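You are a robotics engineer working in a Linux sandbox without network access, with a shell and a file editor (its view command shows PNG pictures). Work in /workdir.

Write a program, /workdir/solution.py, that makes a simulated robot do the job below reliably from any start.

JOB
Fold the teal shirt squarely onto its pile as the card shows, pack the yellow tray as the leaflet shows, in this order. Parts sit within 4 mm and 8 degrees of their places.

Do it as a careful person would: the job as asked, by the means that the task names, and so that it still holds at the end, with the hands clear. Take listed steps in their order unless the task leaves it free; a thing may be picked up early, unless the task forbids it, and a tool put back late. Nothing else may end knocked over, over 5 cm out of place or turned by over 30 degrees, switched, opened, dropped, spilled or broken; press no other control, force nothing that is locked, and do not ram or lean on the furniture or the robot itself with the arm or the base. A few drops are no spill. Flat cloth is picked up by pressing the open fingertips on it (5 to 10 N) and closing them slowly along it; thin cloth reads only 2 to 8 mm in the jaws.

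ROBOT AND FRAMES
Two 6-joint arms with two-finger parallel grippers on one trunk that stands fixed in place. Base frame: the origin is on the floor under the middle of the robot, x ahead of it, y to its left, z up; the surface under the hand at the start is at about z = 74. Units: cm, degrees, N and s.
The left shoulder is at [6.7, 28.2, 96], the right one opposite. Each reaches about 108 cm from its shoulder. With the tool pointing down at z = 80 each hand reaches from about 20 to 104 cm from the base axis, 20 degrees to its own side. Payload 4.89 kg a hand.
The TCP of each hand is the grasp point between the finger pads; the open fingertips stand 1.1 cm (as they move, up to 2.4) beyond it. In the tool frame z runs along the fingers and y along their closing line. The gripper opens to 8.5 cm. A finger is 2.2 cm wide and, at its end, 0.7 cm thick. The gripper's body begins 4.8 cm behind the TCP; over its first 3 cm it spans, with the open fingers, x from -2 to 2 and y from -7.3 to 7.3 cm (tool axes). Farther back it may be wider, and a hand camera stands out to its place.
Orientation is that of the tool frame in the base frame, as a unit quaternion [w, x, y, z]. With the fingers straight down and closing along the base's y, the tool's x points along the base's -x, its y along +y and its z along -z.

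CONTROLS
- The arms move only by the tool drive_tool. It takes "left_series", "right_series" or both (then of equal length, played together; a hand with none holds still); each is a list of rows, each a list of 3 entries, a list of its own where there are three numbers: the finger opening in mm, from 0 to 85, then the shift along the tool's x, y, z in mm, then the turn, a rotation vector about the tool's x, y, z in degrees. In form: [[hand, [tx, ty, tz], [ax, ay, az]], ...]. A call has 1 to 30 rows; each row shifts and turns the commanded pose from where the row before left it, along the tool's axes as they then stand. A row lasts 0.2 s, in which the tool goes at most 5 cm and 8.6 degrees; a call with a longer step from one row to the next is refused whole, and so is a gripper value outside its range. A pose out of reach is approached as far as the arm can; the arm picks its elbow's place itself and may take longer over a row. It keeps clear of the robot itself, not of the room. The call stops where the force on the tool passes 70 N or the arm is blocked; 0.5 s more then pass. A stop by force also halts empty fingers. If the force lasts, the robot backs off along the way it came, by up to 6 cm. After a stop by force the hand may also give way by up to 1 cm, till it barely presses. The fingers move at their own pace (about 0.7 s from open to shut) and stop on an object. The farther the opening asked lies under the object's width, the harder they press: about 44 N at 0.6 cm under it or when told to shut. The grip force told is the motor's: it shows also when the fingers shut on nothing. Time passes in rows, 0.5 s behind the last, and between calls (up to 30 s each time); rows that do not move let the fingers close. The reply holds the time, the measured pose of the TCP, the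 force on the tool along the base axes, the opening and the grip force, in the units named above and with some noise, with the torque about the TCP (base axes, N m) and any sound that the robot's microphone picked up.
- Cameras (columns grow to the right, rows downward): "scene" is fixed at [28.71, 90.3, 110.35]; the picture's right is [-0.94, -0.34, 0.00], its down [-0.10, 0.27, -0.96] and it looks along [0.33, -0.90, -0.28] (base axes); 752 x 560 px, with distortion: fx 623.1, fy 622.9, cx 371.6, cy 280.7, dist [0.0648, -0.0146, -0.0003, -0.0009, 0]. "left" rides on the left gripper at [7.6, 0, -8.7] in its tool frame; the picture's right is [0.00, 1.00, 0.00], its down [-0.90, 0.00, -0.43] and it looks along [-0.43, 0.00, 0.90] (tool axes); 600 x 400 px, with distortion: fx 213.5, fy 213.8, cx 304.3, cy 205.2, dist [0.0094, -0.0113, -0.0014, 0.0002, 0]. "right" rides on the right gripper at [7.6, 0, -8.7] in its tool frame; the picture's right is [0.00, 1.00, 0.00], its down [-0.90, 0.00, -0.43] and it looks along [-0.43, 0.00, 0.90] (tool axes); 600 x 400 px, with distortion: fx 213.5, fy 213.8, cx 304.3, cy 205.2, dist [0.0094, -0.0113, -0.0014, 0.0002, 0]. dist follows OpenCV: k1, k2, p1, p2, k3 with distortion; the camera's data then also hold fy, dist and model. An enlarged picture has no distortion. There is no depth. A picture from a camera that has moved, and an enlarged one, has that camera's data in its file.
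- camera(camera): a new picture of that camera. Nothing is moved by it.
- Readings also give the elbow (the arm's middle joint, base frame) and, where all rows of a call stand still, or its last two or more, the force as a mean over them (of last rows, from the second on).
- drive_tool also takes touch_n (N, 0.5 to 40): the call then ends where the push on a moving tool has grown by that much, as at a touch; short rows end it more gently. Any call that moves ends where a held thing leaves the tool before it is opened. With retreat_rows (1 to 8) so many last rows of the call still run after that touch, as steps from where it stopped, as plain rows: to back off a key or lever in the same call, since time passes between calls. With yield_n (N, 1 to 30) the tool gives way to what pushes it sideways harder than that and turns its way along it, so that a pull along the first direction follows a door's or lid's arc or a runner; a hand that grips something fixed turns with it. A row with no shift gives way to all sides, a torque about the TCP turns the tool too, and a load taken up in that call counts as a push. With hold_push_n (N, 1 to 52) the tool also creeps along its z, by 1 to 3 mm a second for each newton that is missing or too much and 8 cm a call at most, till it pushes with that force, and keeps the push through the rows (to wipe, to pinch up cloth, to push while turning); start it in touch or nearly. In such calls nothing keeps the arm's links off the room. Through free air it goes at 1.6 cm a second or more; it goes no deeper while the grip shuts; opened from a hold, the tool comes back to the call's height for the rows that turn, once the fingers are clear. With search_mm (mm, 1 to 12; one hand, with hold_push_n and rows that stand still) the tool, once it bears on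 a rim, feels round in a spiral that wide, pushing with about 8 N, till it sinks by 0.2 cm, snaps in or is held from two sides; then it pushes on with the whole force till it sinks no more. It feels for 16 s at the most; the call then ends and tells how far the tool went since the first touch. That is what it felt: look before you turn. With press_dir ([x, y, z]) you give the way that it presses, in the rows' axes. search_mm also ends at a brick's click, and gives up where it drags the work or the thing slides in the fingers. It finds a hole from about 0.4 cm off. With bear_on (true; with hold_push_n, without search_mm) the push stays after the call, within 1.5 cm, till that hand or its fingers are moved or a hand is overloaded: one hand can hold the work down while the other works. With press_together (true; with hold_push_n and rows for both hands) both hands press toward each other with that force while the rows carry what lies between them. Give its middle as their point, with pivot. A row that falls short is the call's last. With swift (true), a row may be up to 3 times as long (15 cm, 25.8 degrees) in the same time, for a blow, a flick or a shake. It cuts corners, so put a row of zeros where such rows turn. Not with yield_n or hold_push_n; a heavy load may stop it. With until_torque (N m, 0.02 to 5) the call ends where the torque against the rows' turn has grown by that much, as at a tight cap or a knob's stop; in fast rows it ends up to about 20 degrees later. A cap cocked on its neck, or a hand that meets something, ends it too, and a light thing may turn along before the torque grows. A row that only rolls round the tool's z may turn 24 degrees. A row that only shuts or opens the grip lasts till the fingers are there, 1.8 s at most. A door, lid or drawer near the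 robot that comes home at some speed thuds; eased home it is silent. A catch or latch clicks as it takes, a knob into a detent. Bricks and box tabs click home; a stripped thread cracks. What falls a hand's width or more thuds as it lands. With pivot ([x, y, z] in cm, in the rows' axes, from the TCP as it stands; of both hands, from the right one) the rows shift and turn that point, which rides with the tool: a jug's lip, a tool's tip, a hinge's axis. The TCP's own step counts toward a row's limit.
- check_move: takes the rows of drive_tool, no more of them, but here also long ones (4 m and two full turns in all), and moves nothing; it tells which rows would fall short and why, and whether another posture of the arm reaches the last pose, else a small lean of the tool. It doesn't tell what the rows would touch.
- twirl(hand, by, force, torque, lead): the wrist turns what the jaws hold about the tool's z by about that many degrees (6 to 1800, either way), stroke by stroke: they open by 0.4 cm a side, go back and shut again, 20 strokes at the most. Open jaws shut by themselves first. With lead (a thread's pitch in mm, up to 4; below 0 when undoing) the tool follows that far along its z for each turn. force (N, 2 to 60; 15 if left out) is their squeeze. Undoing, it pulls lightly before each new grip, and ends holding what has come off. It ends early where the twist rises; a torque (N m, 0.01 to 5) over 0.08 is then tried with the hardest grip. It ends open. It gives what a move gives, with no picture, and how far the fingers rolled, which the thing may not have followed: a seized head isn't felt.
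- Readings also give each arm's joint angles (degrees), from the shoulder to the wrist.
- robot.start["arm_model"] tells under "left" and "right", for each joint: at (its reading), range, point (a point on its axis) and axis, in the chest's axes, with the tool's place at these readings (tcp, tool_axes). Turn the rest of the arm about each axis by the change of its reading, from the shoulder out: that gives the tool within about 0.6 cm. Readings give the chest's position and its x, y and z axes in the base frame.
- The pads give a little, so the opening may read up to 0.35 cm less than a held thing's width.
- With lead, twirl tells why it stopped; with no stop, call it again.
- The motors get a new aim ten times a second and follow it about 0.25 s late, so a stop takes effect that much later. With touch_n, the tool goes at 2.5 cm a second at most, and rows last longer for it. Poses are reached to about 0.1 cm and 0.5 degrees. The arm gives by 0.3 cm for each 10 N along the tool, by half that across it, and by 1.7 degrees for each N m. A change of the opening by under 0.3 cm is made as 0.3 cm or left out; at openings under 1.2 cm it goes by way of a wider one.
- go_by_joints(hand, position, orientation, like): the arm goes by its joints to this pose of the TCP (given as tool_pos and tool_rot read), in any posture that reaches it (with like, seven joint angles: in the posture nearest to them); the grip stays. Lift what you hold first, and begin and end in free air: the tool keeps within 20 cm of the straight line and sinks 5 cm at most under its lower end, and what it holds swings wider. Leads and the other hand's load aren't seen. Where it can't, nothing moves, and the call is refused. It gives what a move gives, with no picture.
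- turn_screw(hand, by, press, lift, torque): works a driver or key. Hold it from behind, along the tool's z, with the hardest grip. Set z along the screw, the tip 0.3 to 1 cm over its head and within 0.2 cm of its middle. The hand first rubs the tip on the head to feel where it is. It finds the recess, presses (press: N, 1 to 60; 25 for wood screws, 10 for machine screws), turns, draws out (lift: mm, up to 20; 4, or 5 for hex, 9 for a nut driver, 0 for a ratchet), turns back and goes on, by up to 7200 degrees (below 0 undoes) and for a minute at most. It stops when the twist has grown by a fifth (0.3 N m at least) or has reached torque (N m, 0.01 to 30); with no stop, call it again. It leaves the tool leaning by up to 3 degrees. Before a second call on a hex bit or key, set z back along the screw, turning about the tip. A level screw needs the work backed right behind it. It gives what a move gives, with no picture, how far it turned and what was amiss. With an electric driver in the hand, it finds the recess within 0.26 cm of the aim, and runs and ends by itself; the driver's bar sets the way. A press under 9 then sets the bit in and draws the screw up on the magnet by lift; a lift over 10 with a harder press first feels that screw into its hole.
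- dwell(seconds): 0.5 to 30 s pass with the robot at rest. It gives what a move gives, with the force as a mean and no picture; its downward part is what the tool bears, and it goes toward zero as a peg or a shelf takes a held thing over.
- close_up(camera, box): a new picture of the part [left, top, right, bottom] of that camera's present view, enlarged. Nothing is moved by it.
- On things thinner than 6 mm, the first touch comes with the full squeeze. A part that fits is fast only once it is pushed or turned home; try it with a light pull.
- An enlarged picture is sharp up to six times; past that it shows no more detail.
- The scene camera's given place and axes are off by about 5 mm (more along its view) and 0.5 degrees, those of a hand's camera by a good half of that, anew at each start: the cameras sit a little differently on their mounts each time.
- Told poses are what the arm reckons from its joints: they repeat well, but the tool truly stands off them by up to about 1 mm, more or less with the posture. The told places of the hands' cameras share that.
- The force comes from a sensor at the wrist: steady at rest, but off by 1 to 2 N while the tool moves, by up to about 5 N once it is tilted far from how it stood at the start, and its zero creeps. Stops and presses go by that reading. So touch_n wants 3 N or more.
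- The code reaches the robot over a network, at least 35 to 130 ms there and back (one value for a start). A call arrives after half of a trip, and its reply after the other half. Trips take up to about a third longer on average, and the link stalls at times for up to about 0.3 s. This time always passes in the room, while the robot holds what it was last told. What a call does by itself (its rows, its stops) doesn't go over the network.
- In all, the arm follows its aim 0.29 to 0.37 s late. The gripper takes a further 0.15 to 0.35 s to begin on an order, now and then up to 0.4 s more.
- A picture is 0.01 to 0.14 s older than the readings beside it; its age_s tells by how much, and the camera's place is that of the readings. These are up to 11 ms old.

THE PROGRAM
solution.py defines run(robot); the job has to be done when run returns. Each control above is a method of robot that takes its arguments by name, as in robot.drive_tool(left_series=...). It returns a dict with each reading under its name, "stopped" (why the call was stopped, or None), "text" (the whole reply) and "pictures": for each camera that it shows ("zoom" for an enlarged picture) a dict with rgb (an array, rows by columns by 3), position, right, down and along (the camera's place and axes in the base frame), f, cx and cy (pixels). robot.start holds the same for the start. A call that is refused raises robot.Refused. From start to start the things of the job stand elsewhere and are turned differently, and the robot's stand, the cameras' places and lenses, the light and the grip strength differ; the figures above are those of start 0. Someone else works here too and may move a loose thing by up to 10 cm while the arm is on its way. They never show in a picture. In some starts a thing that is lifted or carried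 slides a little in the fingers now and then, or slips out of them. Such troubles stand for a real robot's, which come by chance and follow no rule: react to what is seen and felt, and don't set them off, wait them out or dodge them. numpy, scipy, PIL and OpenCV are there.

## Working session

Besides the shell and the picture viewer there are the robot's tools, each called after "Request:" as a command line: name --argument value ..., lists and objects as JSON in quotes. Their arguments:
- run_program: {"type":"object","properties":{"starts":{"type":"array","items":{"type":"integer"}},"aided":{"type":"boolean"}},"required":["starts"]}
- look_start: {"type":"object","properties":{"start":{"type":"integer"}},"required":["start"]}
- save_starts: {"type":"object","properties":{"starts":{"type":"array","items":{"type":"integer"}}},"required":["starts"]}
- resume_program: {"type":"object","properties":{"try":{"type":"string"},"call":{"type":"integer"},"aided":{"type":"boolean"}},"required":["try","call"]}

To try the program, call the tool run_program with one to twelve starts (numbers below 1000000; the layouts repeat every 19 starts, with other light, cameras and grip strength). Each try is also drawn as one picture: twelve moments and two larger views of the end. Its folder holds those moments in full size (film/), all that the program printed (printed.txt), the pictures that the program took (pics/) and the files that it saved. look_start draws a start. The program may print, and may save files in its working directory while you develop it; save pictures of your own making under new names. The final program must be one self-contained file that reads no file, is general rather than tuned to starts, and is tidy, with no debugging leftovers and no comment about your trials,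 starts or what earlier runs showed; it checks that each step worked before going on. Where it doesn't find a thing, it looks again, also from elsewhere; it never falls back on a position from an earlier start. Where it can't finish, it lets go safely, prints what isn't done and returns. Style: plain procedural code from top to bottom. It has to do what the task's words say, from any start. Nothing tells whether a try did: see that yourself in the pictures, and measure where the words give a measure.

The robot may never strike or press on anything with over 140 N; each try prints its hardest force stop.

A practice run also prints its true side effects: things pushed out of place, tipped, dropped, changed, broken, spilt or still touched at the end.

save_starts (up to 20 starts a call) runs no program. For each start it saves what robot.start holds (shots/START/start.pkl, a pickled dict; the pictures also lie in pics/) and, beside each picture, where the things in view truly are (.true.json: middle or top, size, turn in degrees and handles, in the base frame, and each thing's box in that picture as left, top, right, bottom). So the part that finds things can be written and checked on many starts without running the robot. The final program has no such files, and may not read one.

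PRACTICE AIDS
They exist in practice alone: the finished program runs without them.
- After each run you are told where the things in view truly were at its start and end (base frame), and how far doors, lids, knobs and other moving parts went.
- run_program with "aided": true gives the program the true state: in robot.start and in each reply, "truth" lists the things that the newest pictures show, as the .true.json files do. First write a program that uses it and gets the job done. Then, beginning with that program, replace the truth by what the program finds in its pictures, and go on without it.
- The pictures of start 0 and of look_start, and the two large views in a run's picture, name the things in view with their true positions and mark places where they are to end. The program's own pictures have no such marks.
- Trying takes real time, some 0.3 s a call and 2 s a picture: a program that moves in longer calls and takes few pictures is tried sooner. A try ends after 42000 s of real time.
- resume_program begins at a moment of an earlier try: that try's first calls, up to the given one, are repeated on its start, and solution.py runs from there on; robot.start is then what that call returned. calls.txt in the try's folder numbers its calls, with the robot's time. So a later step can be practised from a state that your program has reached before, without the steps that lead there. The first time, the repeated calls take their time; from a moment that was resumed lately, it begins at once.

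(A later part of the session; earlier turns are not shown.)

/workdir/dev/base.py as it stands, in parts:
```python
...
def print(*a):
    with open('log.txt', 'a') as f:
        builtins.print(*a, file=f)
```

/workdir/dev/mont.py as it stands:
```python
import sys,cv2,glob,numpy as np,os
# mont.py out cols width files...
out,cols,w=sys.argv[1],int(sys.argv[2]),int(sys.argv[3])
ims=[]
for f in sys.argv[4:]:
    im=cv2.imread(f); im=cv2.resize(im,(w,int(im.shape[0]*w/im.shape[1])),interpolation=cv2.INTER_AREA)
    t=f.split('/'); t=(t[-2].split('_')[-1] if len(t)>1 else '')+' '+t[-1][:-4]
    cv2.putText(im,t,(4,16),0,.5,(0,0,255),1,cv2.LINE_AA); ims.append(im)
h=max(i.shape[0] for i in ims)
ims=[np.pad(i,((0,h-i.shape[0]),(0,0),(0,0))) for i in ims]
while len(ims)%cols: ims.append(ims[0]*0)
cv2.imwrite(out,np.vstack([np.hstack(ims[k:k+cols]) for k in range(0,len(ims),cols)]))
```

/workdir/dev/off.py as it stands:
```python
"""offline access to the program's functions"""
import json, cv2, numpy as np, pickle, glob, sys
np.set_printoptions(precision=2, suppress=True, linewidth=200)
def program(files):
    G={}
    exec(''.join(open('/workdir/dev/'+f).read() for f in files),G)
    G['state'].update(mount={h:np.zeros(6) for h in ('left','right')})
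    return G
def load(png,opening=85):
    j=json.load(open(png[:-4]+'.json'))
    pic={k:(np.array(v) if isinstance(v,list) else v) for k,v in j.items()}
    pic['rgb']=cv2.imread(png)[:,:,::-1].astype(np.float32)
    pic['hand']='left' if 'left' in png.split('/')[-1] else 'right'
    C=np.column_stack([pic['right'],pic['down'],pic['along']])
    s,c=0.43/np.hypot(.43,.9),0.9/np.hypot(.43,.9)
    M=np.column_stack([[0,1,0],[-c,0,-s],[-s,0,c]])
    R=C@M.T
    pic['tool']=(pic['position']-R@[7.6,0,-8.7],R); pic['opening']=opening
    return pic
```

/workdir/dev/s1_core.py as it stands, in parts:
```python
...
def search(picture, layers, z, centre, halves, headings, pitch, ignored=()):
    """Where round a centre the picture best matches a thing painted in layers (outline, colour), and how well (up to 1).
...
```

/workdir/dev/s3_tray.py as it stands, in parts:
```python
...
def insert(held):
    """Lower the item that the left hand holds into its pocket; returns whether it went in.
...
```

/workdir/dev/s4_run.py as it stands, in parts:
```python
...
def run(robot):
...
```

View /workdir/tmp/m.png

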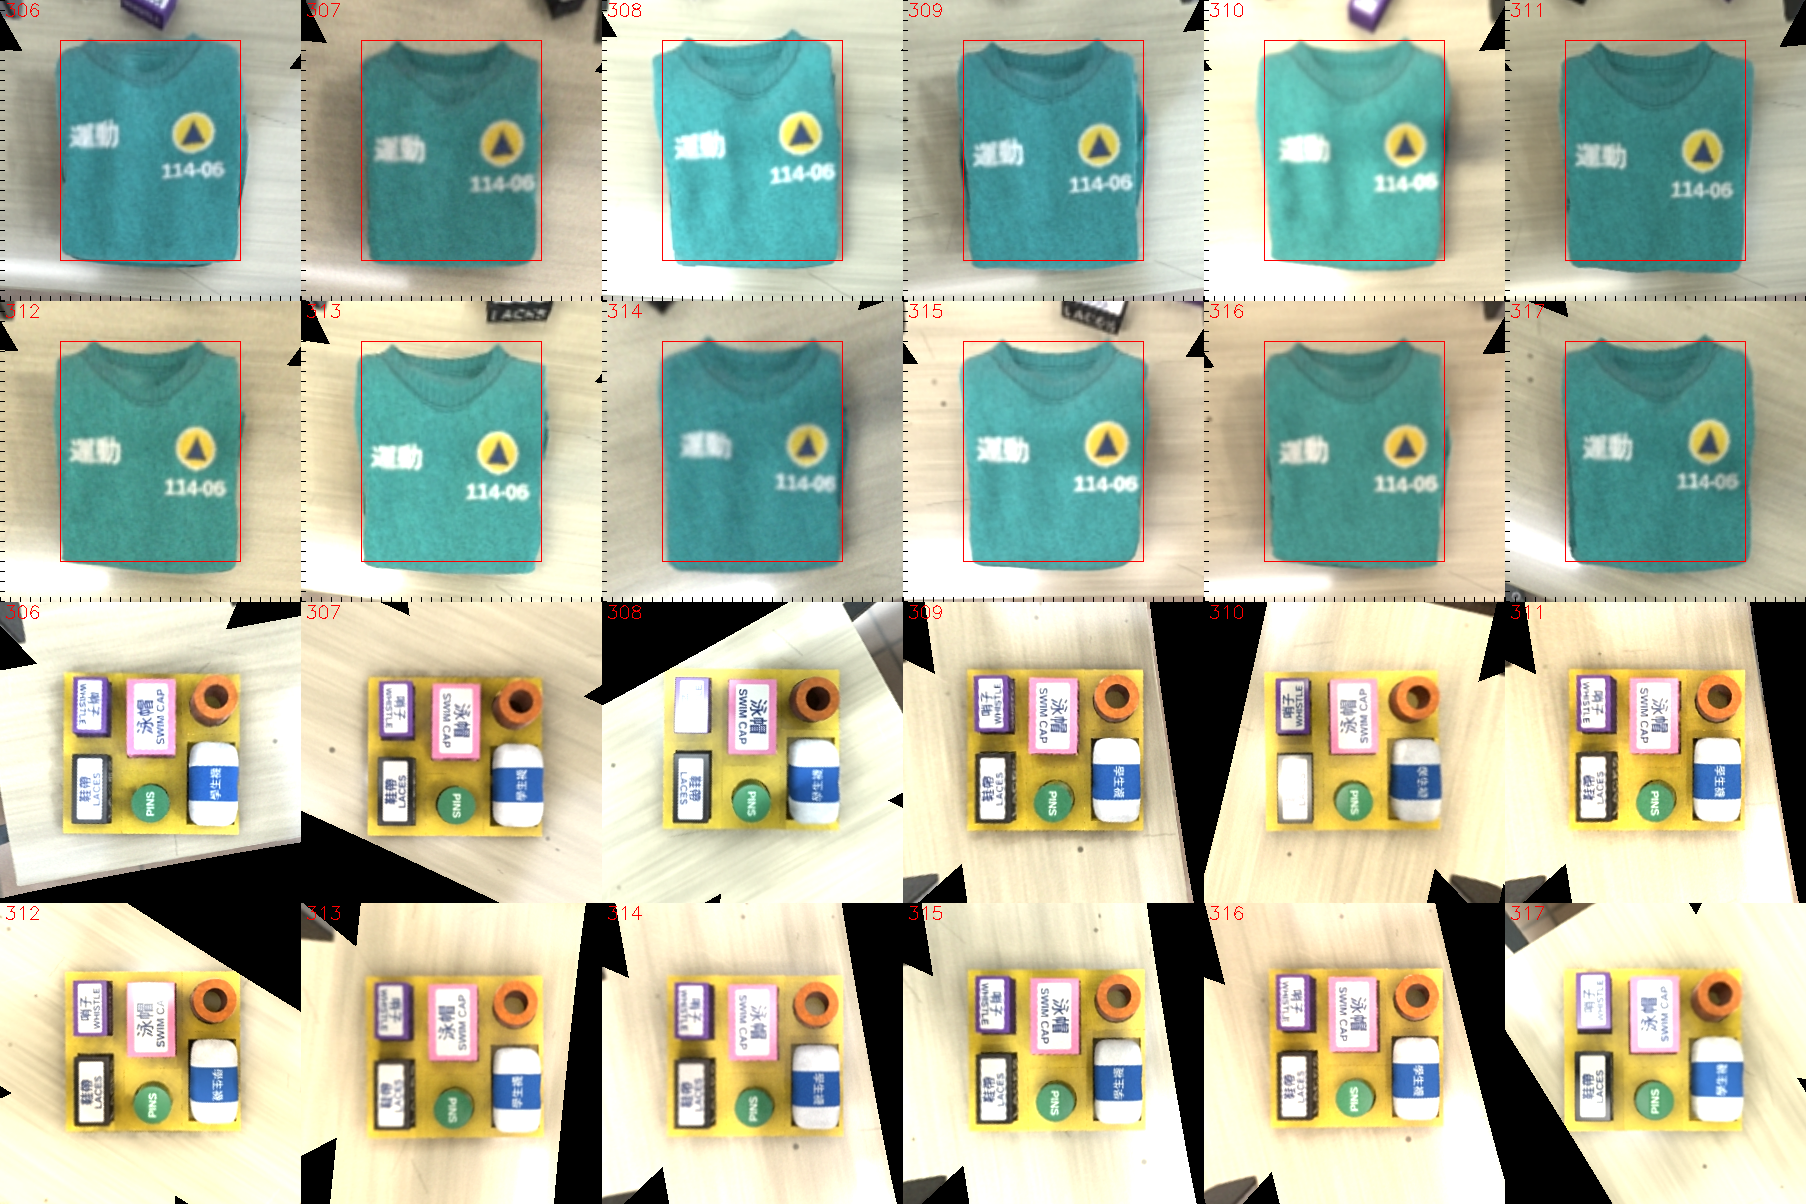

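```bash
cd /workdir; cat > dev/seq.py <<'EOF'
"""seq.py RUN : the pictures of a run by the tool's height: G grip, h hover or carry, m after a rim miss, i inspect, T tray, . other"""
import sys; sys.path.insert(0,'/workdir/dev')
from off import *
for d in sorted(glob.glob(f'/workdir/runs/{sys.argv[1]}_*')):
    out=''; last=None
    for p in sorted(glob.glob(d+'/pics/*.png')):
        if '/000_' in p: continue
        pic=load(p); pos,ax=pic['tool']; z=pos[2]-74; cz=pic['position'][2]-74
        k='G' if z<4.0 else 'm' if z<6.0 else 'h' if z<7.3 else 'c' if z<9 else 'i' if cz<25 else 'T' if cz<27.5 else '.'
        if pic['hand']!=last: out+=' '+pic['hand'][0].upper()+':'; last=pic['hand']
        out+=k
    print(d[-3:],out)
EOF
python3 dev/seq.py 041; echo; python3 dev/seq.py 040 | sed -n '1,4p;7p'; ls tmp | head -60; ls
```

```text
306  R:....... L:.i..i... R:...i...i.... L:T R:ihGc L:TihGcTT R:ih L:T R:iiG L:TiiGcTTihGcTTihGcTTihGcTTihGcTT
307  R:...... L:.i..i... R:... L:i R:...i... L:T R:ihGc L:TihGcmmTT R:ihGc L:TihGcTTihGcTTihGcTTihGcTTihGcTT
308  R:...... L:.i..i... R:...i...i..... L:T R:icGc L:TihGcTT R:ihGc L:TihGcTTihGcTTihGcTTihGcTTihGcTT
309  R:...... L:.i..i... R:...i L:ihGc R:...i...... L:T R:ihGc L:TihGcTT R:ihGc L:TihGcTTihGcTTihGcTTihGcTTihGcTT
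310  R:...... L:.i..i... R:...i L:ihGc R:...i.... L:T R:ihGc L:TihGcTT R:ihGc L:TihGcTTihGcTTihGcTTihGcTTihGcTT
311  R:...... L:.i..i... R:...ihGc L:ihGc R:...i..... L:T R:ihGc L:TihTiiGcTT R:ihGc L:TihGcTTihGcTTihGcTTihGcTTihGcTT
312  R:...... L:.i..i... R:...i L:i R:...i.... L:T R:ihGc L:TihGcTT R:ihGc L:TihGcTTihGcTTihGcTTihGcTTihGcTT
313  R:...... L:.i..i... R:......i..... L:T R:icGc L:TihGcTT R:ihGc L:TihGcTTihGcTTihGcTTihGcTTihGcTT
314  R:...... L:.i..i... R:......i...... L:T R:ihGc L:TihGcTT R:ihGc L:TihGcTTihGcTihGcTTihGcTTihGcTTihGTiiGcTT
315  R:....... L:.i..i... R:... L:ihGc R:...i... L:T R:ihGc L:TihGcTT R:ihGc L:TihGcTTihGcTTihGcTTihGcTTihGcTT
316  R:...... L:.i..i... R:......i.... L:T R:ihGc L:TihGcTT R:ihGc L:TihGcTTihGcTTihGcTTihGcTTihGcTT
317  R:...... L:.i..i... R:...ihGc...i..... L:T R:ihGc L:TihGcTT R:ihGc L:TihGcTTihGcTTihGcTTihGcTTihGcTT

266  R:....... L:.i..i... R:... L:ihGc R:...i....... L:T R:ihGc L:TihGcTT R:ihGc L:TihTiiGcTTihGhTTihGcTTihGcTTihGhTT
286  R:...... L:.i..i... R:...ihGc L:i R:...i...... L:T R:ihGc L:TihGcTT R:ihGc L:TihGcTTihGcTTihGcmmmmmmmmmcTihGcTTihGcTTihGcTT
296  R:....... L:.i..i... R:... L:ihGc R:...i.... L:T R:ihGc L:TihGcTT R:ihG L:TiiGcmmmmmmTTihGTiiGcTTihGcTTihGcTiiGcTiGcTTihGcTT
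297  R:...... L:.i..i... R:......i.... L:T R:ihGc L:TihGcTT R:ihGc L:TihGcTTihGcTTihGcTTihGcTTihGcTT
300  R:....... L:.i..i... R:......i..... L:T R:ihGc L:TihGcTT R:ihGc L:TihGcTTihGTiiGcTTihGcTTihGcTTihGcTT
041.txt
allT.pkl
col.py
m.png
m0.png
m12.png
m16.png
m2.png
m4.png
m8.png
scan.py
t.py
t2.py
t3.py
t_face.py
t_off.py
t_patch.py
t_search.py
t_search2.py
t_spot.py
t_tip.py
t_tip2.py
t_var.py
v1.py
dev
pics
runs
shots
solution.py
start0
tmp
```

View /workdir/runs/041_start308/film.png

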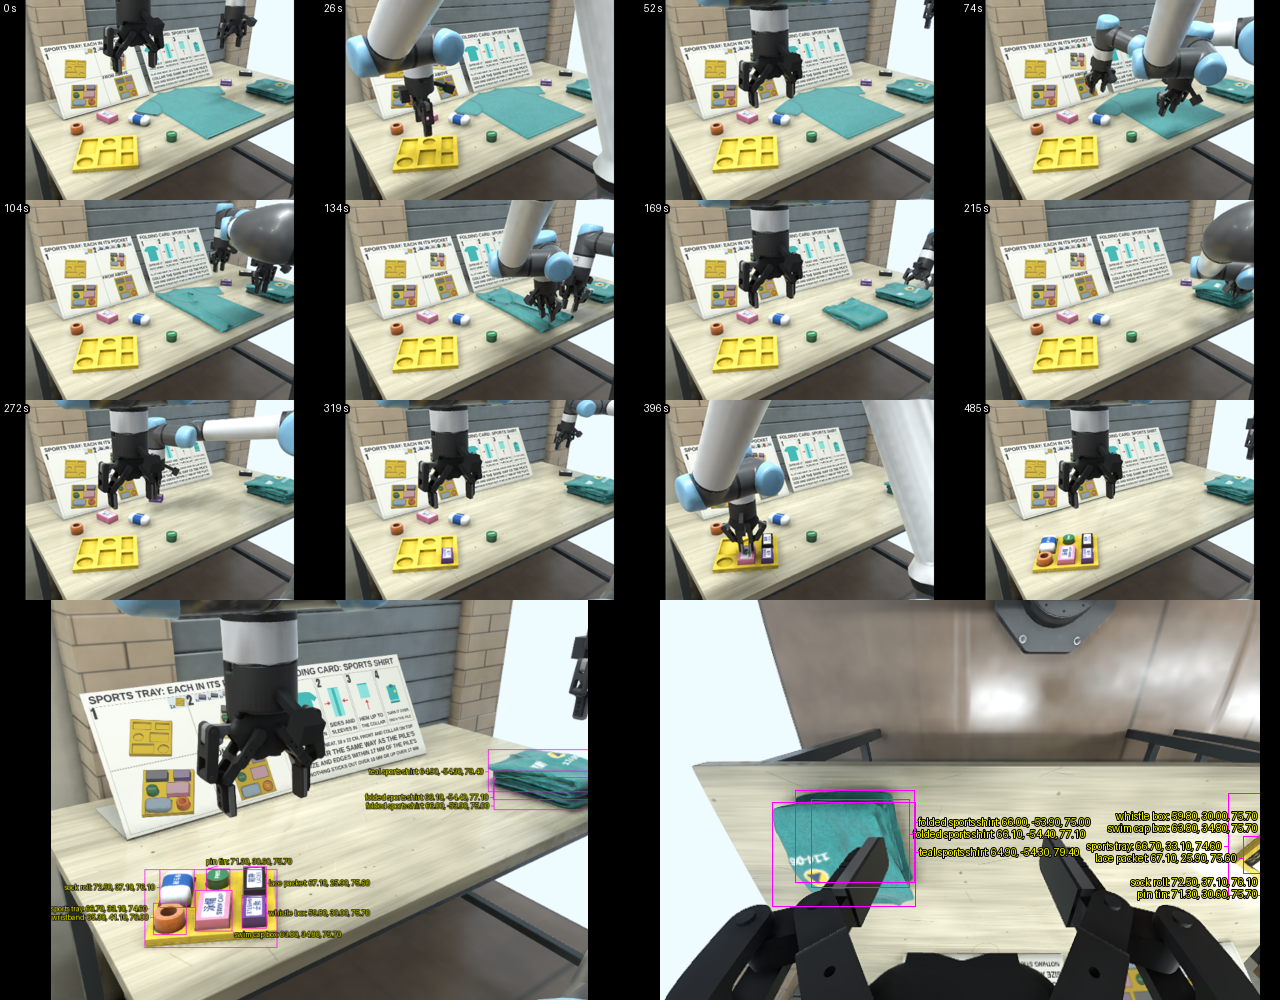

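```bash
cd /workdir; cat > dev/seqpics.py <<'EOF'
"""seqpics.py RUN start:pattern ... : montage of the pictures that match a pattern of seq.py's letters"""
import sys,re,subprocess; sys.path.insert(0,'/workdir/dev')
from off import *
files=[]
for a in sys.argv[2:]:
    st,pat=a.split(':'); P=[p for p in sorted(glob.glob(f'/workdir/runs/{sys.argv[1]}_start{st}/pics/*.png')) if '/000_' not in p]; s=''
    for p in P:
        pic=load(p); z=pic['tool'][0][2]-74; cz=pic['position'][2]-74
        s+='G' if z<4.0 else 'm' if z<6.0 else 'h' if z<7.3 else 'c' if z<9 else 'i' if cz<25 else 'T' if cz<27.5 else '.'
    m=re.search(pat,s); got=P[m.start():m.end()]; files+=got
    print(st,[(p[-13:-4].split('/')[-1],load(p)['tool'][0].round().tolist()) for p in got])
subprocess.run(['python3','/workdir/dev/mont.py','/workdir/tmp/m2.png','5','340']+files)
EOF
python3 dev/seqpics.py 041 306:ihTii 306:GTiiG 311:ihTii 314:GcTih 314:GTiiG
```

```text
306 [('181_right', [94.0, -32.0, 89.0]), ('183_right', [88.0, -32.0, 81.0]), ('187_left', [66.0, 48.0, 92.0]), ('190_right', [94.0, -32.0, 89.0]), ('192_right', [92.0, -40.0, 89.0])]
306 [('197_right', [86.0, -41.0, 78.0]), ('202_left', [66.0, 48.0, 92.0]), ('205_left', [89.0, 5.0, 90.0]), ('207_left', [88.0, -0.0, 90.0]), ('211_left', [84.0, -2.0, 78.0])]
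311 [('190_left', [84.0, 2.0, 89.0]), ('192_left', [77.0, 2.0, 81.0]), ('196_left', [56.0, 29.0, 92.0]), ('198_left', [84.0, 2.0, 89.0]), ('200_left', [79.0, -1.0, 89.0])]
314 [('151_right', [99.0, -56.0, 77.0]), ('153_right', [84.0, 5.0, 82.0]), ('160_left', [72.0, 31.0, 92.0]), ('162_left', [89.0, 5.0, 90.0]), ('165_left', [84.0, 5.0, 81.0])]
314 [('307_left', [84.0, 22.0, 77.0]), ('311_left', [72.0, 31.0, 92.0]), ('314_left', [87.0, 24.0, 89.0]), ('316_left', [89.0, 23.0, 89.0]), ('320_left', [83.0, 23.0, 77.0])]
```

View /workdir/tmp/m2.png

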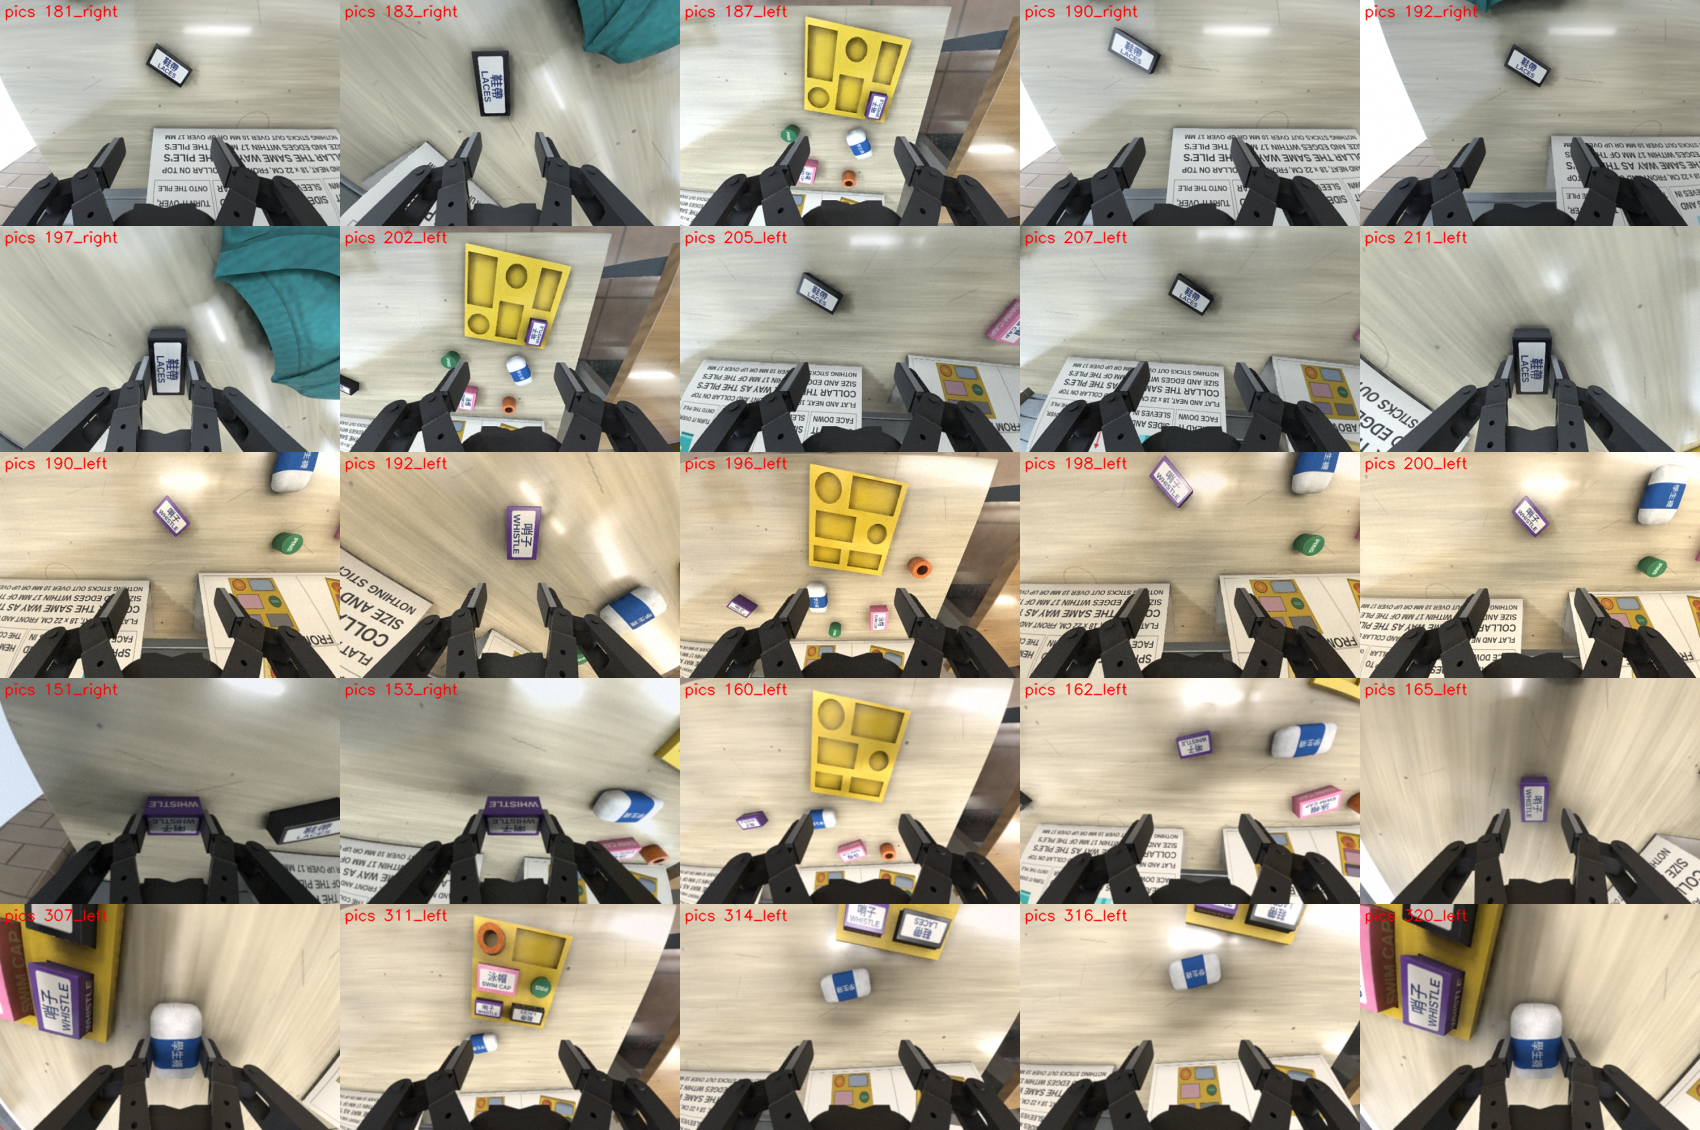

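Request:
run_program --starts '[318,319,320,321,322,323,324]'

```text
start 318: the program ran to its end; ended at 460 s after 260 calls; force stops 0; side effects: none; picture: runs/042_start318/film.png
truly, at the start (base frame, cm): teal sports shirt middle [77.4, -5.0, 74.2], its own corners (two of the hem, then the upper outer ends) [[54.2, -21.7, 74.2], [54.3, 11.6, 74.2], [88.9, 20.2, 74.3], [88.9, -30.3, 74.3]], the middle of its top edge [97.7, -5.0, 74.2], 100% lying open; sports tray middle [64.2, 35.9, 74.6], turned -171.0 degrees; sock roll middle [83.8, 30.4, 75.7], turned -63.0 degrees; wristband middle [93.4, 22.7, 75.6], turned -56.0 degrees; pin tin middle [81.6, 40.9, 75.3], turned -148.0 degrees; swim cap box middle [95.1, 36.9, 75.3], turned 67.0 degrees; lace packet middle [84.7, -40.6, 75.2], turned 115.0 degrees; whistle box middle [95.5, -46.6, 75.3], turned 49.0 degrees; folded sports shirt middle [66.8, -41.0, 77.1], turned -83.0 degrees; folded sports shirt middle [66.8, -40.3, 75.0], turned -86.0 degrees
truly, at the end (base frame, cm): teal sports shirt middle [65.4, -41.2, 79.4], its own corners (two of the hem, then the upper outer ends) [[75.3, -36.5, 78.5], [72.7, -47.0, 78.3], [68.8, -36.7, 79.5], [70.9, -46.5, 80.1]], the middle of its top edge [77.0, -40.1, 78.3], 28% lying open; sports tray middle [64.2, 35.9, 74.6], turned -171.0 degrees; sock roll middle [66.2, 42.6, 76.1], turned 9.0 degrees; wristband middle [58.0, 41.3, 76.0], turned -56.0 degrees; pin tin middle [69.4, 36.8, 75.7], turned -172.0 degrees; swim cap box middle [60.9, 35.4, 75.7], turned 9.0 degrees; lace packet middle [68.9, 30.5, 75.6], turned -171.0 degrees; whistle box middle [60.7, 29.2, 75.7], turned 9.0 degrees; folded sports shirt middle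 [66.8, -41.0, 77.1], turned -83.0 degrees; folded sports shirt middle [66.8, -40.3, 75.0], turned -86.0 degrees

start 319: the program ran to its end; ended at 490 s after 272 calls; force stops 0; side effects: none; picture: runs/042_start319/film.png
truly, at the start (base frame, cm): teal sports shirt middle [67.4, -10.0, 74.2], its own corners (two of the hem, then the upper outer ends) [[44.3, -26.7, 74.2], [44.3, 6.6, 74.2], [78.9, 15.2, 74.3], [78.9, -35.2, 74.3]], the middle of its top edge [87.7, -10.0, 74.2], 100% lying open; sports tray middle [57.8, 32.2, 74.6], turned -100.0 degrees; sock roll middle [66.5, 15.3, 75.7], turned 90.0 degrees; wristband middle [72.9, 30.9, 75.6], turned -180.0 degrees; pin tin middle [76.5, 44.2, 75.3], turned 89.0 degrees; swim cap box middle [82.9, 31.6, 75.3], turned -63.0 degrees; lace packet middle [84.7, -45.3, 75.2], turned 147.0 degrees; whistle box middle [83.6, -56.8, 75.3], turned 22.0 degrees; tray leaflet middle [99.7, 20.5, 87.3], turned -87.0 degrees
truly, at the end (base frame, cm): teal sports shirt middle [57.2, -53.3, 79.4], its own corners (two of the hem, then the upper outer ends) [[67.1, -49.8, 78.4], [63.6, -59.0, 78.6], [62.4, -49.3, 79.5], [60.4, -59.3, 80.1]], the middle of its top edge [69.1, -54.6, 78.3], 28% lying open; sports tray middle [57.8, 32.2, 74.6], turned -100.0 degrees; sock roll middle [52.1, 36.4, 76.1], turned 80.0 degrees; wristband middle [50.6, 28.2, 76.0], turned -180.0 degrees; pin tin middle [58.7, 37.3, 75.7], turned 80.0 degrees; swim cap box middle [57.1, 28.9, 75.7], turned 80.0 degrees; lace packet middle [64.5, 34.8, 75.6], turned -100.0 degrees; whistle box middle [62.9, 26.6, 75.7], turned 80.0 degrees; folded sports shirt middle [58.9, -53.6, 77.1], turned -95.0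 degrees; folded sports shirt middle [58.7, -53.9, 75.0], turned -96.0 degrees

start 320: the program ran to its end; ended at 526 s after 278 calls; force stops 0; side effects: none; picture: runs/042_start320/film.png
truly, at the start (base frame, cm): teal sports shirt middle [82.4, -5.0, 74.2], its own corners (two of the hem, then the upper outer ends) [[59.2, -21.7, 74.2], [59.3, 11.6, 74.2], [93.9, 20.2, 74.3], [93.9, -30.3, 74.3]], the middle of its top edge [102.7, -5.0, 74.2], 100% lying open; sports tray middle [66.7, 33.1, 74.6], turned -90.0 degrees; sock roll middle [96.5, 33.7, 75.7], turned 55.0 degrees; wristband middle [95.2, 49.2, 75.6], turned 178.0 degrees; pin tin middle [83.5, 40.1, 75.3], turned -14.0 degrees; swim cap box middle [82.6, 29.5, 75.3], turned -101.0 degrees; lace packet middle [86.0, -61.4, 75.2], turned -60.0 degrees; whistle box middle [96.3, -46.0, 75.3], turned -107.0 degrees; folded sports shirt middle [74.1, -40.3, 77.1], turned -97.0 degrees; folded sports shirt middle [73.9, -40.6, 75.0], turned -99.0 degrees
truly, at the end (base frame, cm): teal sports shirt middle [72.0, -39.8, 79.3], its own corners (two of the hem, then the upper outer ends) [[81.5, -37.2, 78.3], [78.2, -45.5, 79.3], [77.5, -36.2, 79.7], [74.9, -44.9, 79.4]], the middle of its top edge [84.0, -41.0, 78.3], 28% lying open; sports tray middle [66.7, 33.1, 74.6], turned -89.0 degrees; sock roll middle [60.3, 36.1, 76.1], turned -90.0 degrees; wristband middle [60.4, 27.8, 76.0], turned 178.0 degrees; pin tin middle [66.6, 38.3, 75.7], turned -89.0 degrees; swim cap box middle [66.7, 29.7, 75.7], turned 90.0 degrees; lace packet middle [72.8, 37.0, 75.6], turned -90.0 degrees; whistle box middle [72.8, 28.5, 75.7], turned 91.0 degrees; folded sports shirt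 middle [73.7, -40.2, 77.1], turned -96.0 degrees; folded sports shirt middle [73.6, -40.5, 75.0], turned -97.0 degrees

start 321: the program ran to its end; ended at 494 s after 270 calls; force stops 0; side effects: none; picture: runs/042_start321/film.png
truly, at the start (base frame, cm): teal sports shirt middle [79.7, -9.3, 74.2], its own corners (two of the hem, then the upper outer ends) [[57.0, -26.5, 74.2], [56.2, 6.8, 74.2], [90.5, 16.2, 74.3], [91.8, -34.3, 74.3]], the middle of its top edge [100.0, -8.8, 74.2], 100% lying open; sports tray middle [68.3, 40.0, 74.6], turned 147.0 degrees; sock roll middle [77.5, 14.1, 75.7], turned -70.0 degrees; wristband middle [88.2, 47.0, 75.6], turned -159.0 degrees; pin tin middle [87.0, 36.9, 75.3], turned -91.0 degrees; swim cap box middle [93.1, 23.7, 75.3], turned -61.0 degrees; lace packet middle [103.9, -57.3, 75.2], turned 37.0 degrees; whistle box middle [98.3, -43.3, 75.3], turned -121.0 degrees; folded sports shirt middle [71.6, -52.3, 77.1], turned -82.0 degrees; folded sports shirt middle [71.6, -51.4, 75.0], turned -84.0 degrees
truly, at the end (base frame, cm): teal sports shirt middle [69.4, -52.5, 79.4], its own corners (two of the hem, then the upper outer ends) [[77.5, -47.0, 78.3], [77.9, -57.9, 78.5], [73.0, -48.6, 79.6], [74.4, -58.1, 79.7]], the middle of its top edge [81.0, -50.7, 78.3], 28% lying open; sports tray middle [68.3, 40.0, 74.6], turned 147.0 degrees; sock roll middle [74.3, 43.6, 76.1], turned -33.0 degrees; wristband middle [67.3, 48.0, 76.0], turned -158.0 degrees; pin tin middle [72.7, 37.2, 75.7], turned -32.0 degrees; swim cap box middle [65.5, 41.7, 75.7], turned -33.0 degrees; lace packet middle [68.2, 32.8, 75.6], turned -32.0 degrees; whistle box middle [61.2, 37.2,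 75.7], turned 147.0 degrees; folded sports shirt middle [71.3, -51.8, 77.1], turned -84.0 degrees; folded sports shirt middle [71.1, -51.0, 75.0], turned -84.0 degrees

start 322: the program ran to its end; ended at 503 s after 281 calls; force stops 0; side effects: none; picture: runs/042_start322/film.png
truly, at the start (base frame, cm): teal sports shirt middle [72.4, -15.0, 74.2], its own corners (two of the hem, then the upper outer ends) [[49.2, -31.7, 74.2], [49.3, 1.6, 74.2], [83.9, 10.2, 74.3], [83.9, -40.3, 74.3]], the middle of its top edge [92.7, -15.0, 74.2], 100% lying open; sports tray middle [62.5, 36.7, 74.6], turned 9.0 degrees; sock roll middle [76.2, 15.7, 75.7], turned -57.0 degrees; wristband middle [84.9, 26.2, 75.6], turned -92.0 degrees; pin tin middle [84.5, 16.8, 75.3], turned 148.0 degrees; swim cap box middle [86.9, 36.5, 75.3], turned 57.0 degrees; lace packet middle [85.9, -51.1, 75.2], turned -74.0 degrees; whistle box middle [94.1, -59.5, 75.3], turned -149.0 degrees; folded sports shirt middle [63.9, -53.7, 77.1], turned -80.0 degrees; folded sports shirt middle [63.9, -52.8, 75.0], turned -83.0 degrees
truly, at the end (base frame, cm): teal sports shirt middle [62.3, -53.9, 79.4], its own corners (two of the hem, then the upper outer ends) [[69.3, -48.2, 78.3], [68.9, -58.0, 78.3], [66.9, -51.4, 79.5], [67.3, -59.2, 79.6]], the middle of its top edge [74.3, -51.9, 78.3], 28% lying open; sports tray middle [62.5, 36.7, 74.6], turned 9.0 degrees; sock roll middle [60.5, 29.9, 76.1], turned 9.0 degrees; wristband middle [68.7, 31.3, 76.0], turned -92.0 degrees; pin tin middle [57.4, 35.9, 75.7], turned -170.0 degrees; swim cap box middle [65.9, 37.3, 75.7], turned 9.0 degrees; lace packet middle [57.8, 42.2, 75.6], turned 9.0 degrees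; whistle box middle [66.0, 43.6, 75.7], turned -171.0 degrees; folded sports shirt middle [63.6, -53.5, 77.1], turned -81.0 degrees; folded sports shirt middle [63.4, -52.8, 75.0], turned -81.0 degrees

start 323: the program ran to its end; ended at 506 s after 282 calls; force stops 0; side effects: none; picture: runs/042_start323/film.png
truly, at the start (base frame, cm): teal sports shirt middle [62.4, -15.0, 74.2], its own corners (two of the hem, then the upper outer ends) [[39.2, -31.7, 74.2], [39.3, 1.6, 74.2], [73.9, 10.2, 74.3], [73.9, -40.3, 74.3]], the middle of its top edge [82.7, -15.0, 74.2], 100% lying open; sports tray middle [47.6, 21.1, 74.6], turned -91.0 degrees; sock roll middle [68.7, 17.0, 75.7], turned 85.0 degrees; wristband middle [74.2, 30.7, 75.6], turned 71.0 degrees; pin tin middle [63.1, 26.2, 75.3], turned -34.0 degrees; swim cap box middle [63.9, 42.2, 75.3], turned 37.0 degrees; lace packet middle [82.4, -56.7, 75.2], turned 41.0 degrees; whistle box middle [74.0, -67.8, 75.3], turned -21.0 degrees; folding card middle [95.0, -30.0, 87.3], turned -89.0 degrees; tray leaflet middle [95.1, 19.0, 87.3], turned -91.0 degrees
truly, at the end (base frame, cm): teal sports shirt middle [50.4, -58.7, 79.3], its own corners (two of the hem, then the upper outer ends) [[59.3, -53.4, 78.9], [58.7, -62.4, 78.9], [54.1, -53.7, 79.5], [55.7, -63.1, 79.0]], the middle of its top edge [62.2, -55.4, 78.3], 29% lying open; sports tray middle [47.6, 21.1, 74.6], turned -91.0 degrees; sock roll middle [41.5, 24.3, 76.1], turned 89.0 degrees; wristband middle [41.2, 16.1, 76.0], turned 71.0 degrees; pin tin middle [47.7, 26.4, 75.7], turned 89.0 degrees; swim cap box middle [47.5, 17.7, 75.7], turned 89.0 degrees; lace packet middle [53.7, 24.9, 75.6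], turned 89.0 degrees; whistle box middle [53.6, 16.5, 75.7], turned 89.0 degrees; folded sports shirt middle [52.3, -58.3, 77.1], turned -78.0 degrees; folded sports shirt middle [52.1, -57.7, 75.0], turned -79.0 degrees

start 324: the program ran to its end; ended at 620 s after 344 calls; force stops 0; side effects: none; picture: runs/042_start324/film.png
truly, at the start (base frame, cm): teal sports shirt middle [77.4, -10.0, 74.2], its own corners (two of the hem, then the upper outer ends) [[54.2, -26.7, 74.2], [54.3, 6.6, 74.2], [88.9, 15.2, 74.3], [88.9, -35.3, 74.3]], the middle of its top edge [97.7, -10.0, 74.2], 100% lying open; sports tray middle [60.8, 18.5, 74.6], turned 177.0 degrees; sock roll middle [78.6, 25.8, 75.7], turned 139.0 degrees; wristband middle [93.9, 32.2, 75.6], turned 142.0 degrees; pin tin middle [93.0, 18.5, 75.3], turned 49.0 degrees; swim cap box middle [72.1, 36.7, 75.3], turned -55.0 degrees; lace packet middle [86.5, -55.6, 75.2], turned -51.0 degrees; whistle box middle [89.7, -39.7, 75.3], turned 68.0 degrees; folded sports shirt middle [67.0, -51.0, 77.1], turned -94.0 degrees; folded sports shirt middle [66.8, -51.0, 75.0], turned -97.0 degrees
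truly, at the end (base frame, cm): teal sports shirt middle [64.9, -50.7, 79.4], its own corners (two of the hem, then the upper outer ends) [[73.9, -47.9, 78.4], [71.9, -55.7, 78.4], [70.1, -47.6, 80.2], [68.4, -56.7, 79.6]], the middle of its top edge [76.6, -50.9, 78.3], 28% lying open; sports tray middle [60.7, 18.4, 74.6], turned 177.0 degrees; sock roll middle [64.1, 24.6, 76.1], turned 177.0 degrees; wristband middle [56.0, 25.0, 76.0], turned 142.0 degrees; pin tin middle [65.9, 18.2, 75.7], turned 176.0 degrees; swim cap box middle [57.3, 18.6, 75.7], turned -3.0 degrees; lace packet middle [64.2, 12.2, 75.6], turned -3.0 degrees; whistle box middle [55.9, 12.6, 75.7], turned -3.0 degrees; folded sports shirt middle [66.2, -50.9, 77.1], turned -95.0 degrees; folded sports shirt middle [66.1, -51.0, 75.0], turned -95.0 degrees
```

```bash
cd /workdir; cat runs/042_*/printed.txt; cat > tmp/042.txt <<'EOF'
318 64.2 35.9 -171 66.2 42.6 9 58.0 41.3 -56 69.4 36.8 -172 60.9 35.4 9 68.9 30.5 -171 60.7 29.2 9 66.8 -41.0 -83
319 57.8 32.2 -100 52.1 36.4 80 50.6 28.2 -180 58.7 37.3 80 57.1 28.9 80 64.5 34.8 -100 62.9 26.6 80 58.9 -53.6 -95
320 66.7 33.1 -89 60.3 36.1 -90 60.4 27.8 178 66.6 38.3 -89 66.7 29.7 90 72.8 37.0 -90 72.8 28.5 91 73.7 -40.2 -96
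321 68.3 40.0 147 74.3 43.6 -33 67.3 48.0 -158 72.7 37.2 -32 65.5 41.7 -33 68.2 32.8 -32 61.2 37.2 147 71.3 -51.8 -84
322 62.5 36.7 9 60.5 29.9 9 68.7 31.3 -92 57.4 35.9 -170 65.9 37.3 9 57.8 42.2 9 66.0 43.6 -171 63.6 -53.5 -81
323 47.6 21.1 -91 41.5 24.3 89 41.2 16.1 71 47.7 26.4 89 47.5 17.7 89 53.7 24.9 89 53.6 16.5 89 52.3 -58.3 -78
324 60.7 18.4 177 64.1 24.6 177 56.0 25.0 142 65.9 18.2 176 57.3 18.6 -3 64.2 12.2 -3 55.9 12.6 -3 66.2 -50.9 -95
EOF
python3 dev/final_check.py 042; python3 dev/seq.py 042; md5sum solution.py runs/041_start306/solution.py runs/042_start324/solution.py
```

```text
318 items: worst 1.1 mm 1 deg | stack beyond 22x18: near 1.2 far -0.2 right 0.3 left 0.0
319 items: worst 1.2 mm 0 deg | stack beyond 22x18: near 1.2 far -0.3 right 0.3 left 0.2
320 items: worst 1.3 mm 1 deg | stack beyond 22x18: near 1.2 far -0.1 right 0.4 left 0.0
321 items: worst 2.1 mm 1 deg | stack beyond 22x18: near 1.2 far -0.6 right 0.6 left -0.2
322 items: worst 1.8 mm 1 deg | stack beyond 22x18: near 0.9 far 0.3 right 0.5 left -0.3
323 items: worst 1.5 mm 0 deg | stack beyond 22x18: near 1.3 far 0.0 right 0.7 left 0.6
324 items: worst 1.7 mm 1 deg | stack beyond 22x18: near 0.9 far 0.2 right 0.4 left 0.5
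318  R:...... L:.i..i... R:... L:i R:...i.... L:T R:ihGc L:TihGcTT R:ihGc L:TihGcTTihGcTTihGcTTihGcTTihGcTT
319  R:....... L:.i..i... R:......i..... L:T R:ihGc L:TihGcTT R:ihGc L:TihGcTTihTiiGcTTihGcTTihGcTTihGcTT
320  R:....... L:.i..i... R:......i..... L:T R:ihGc L:TihGcTT R:ihGi L:TihGcTTihGcTTihGcTTihGcTTihGcTihGcTT
321  R:...... L:.i..i... R:... L:i R:...i...... L:T R:ihGc L:TihGcTT R:ihGc L:TihGcTTihGcTTihGcTTihGcTTihGcTT
322  R:...... L:.i..i... R:... L:i R:...i...... L:T R:ihGc L:TihTiiGcTT R:ihGc L:TihGcTTihGcTTihGcTTihGcTTihGcTT
323  R:....... L:.i..i... R:... L:ihGc R:...i...... L:T R:ihGc L:TihGcTT R:ihGc L:TihGcTTihGcTTihGcTTihGcTTihGcTT
324  R:...... L:.i..i... R:...ihGc L:i R:...i...... L:T R:ihGc L:TihGcTT R:ih L:T R:iiGc L:TiGcTTihGcTTihGcmmmmmmmmmcTihGcTTihGcTTihGcTT
f36082550965293343b7abacae383984  solution.py
f36082550965293343b7abacae383984  runs/041_start306/solution.py
f36082550965293343b7abacae383984  runs/042_start324/solution.py
```

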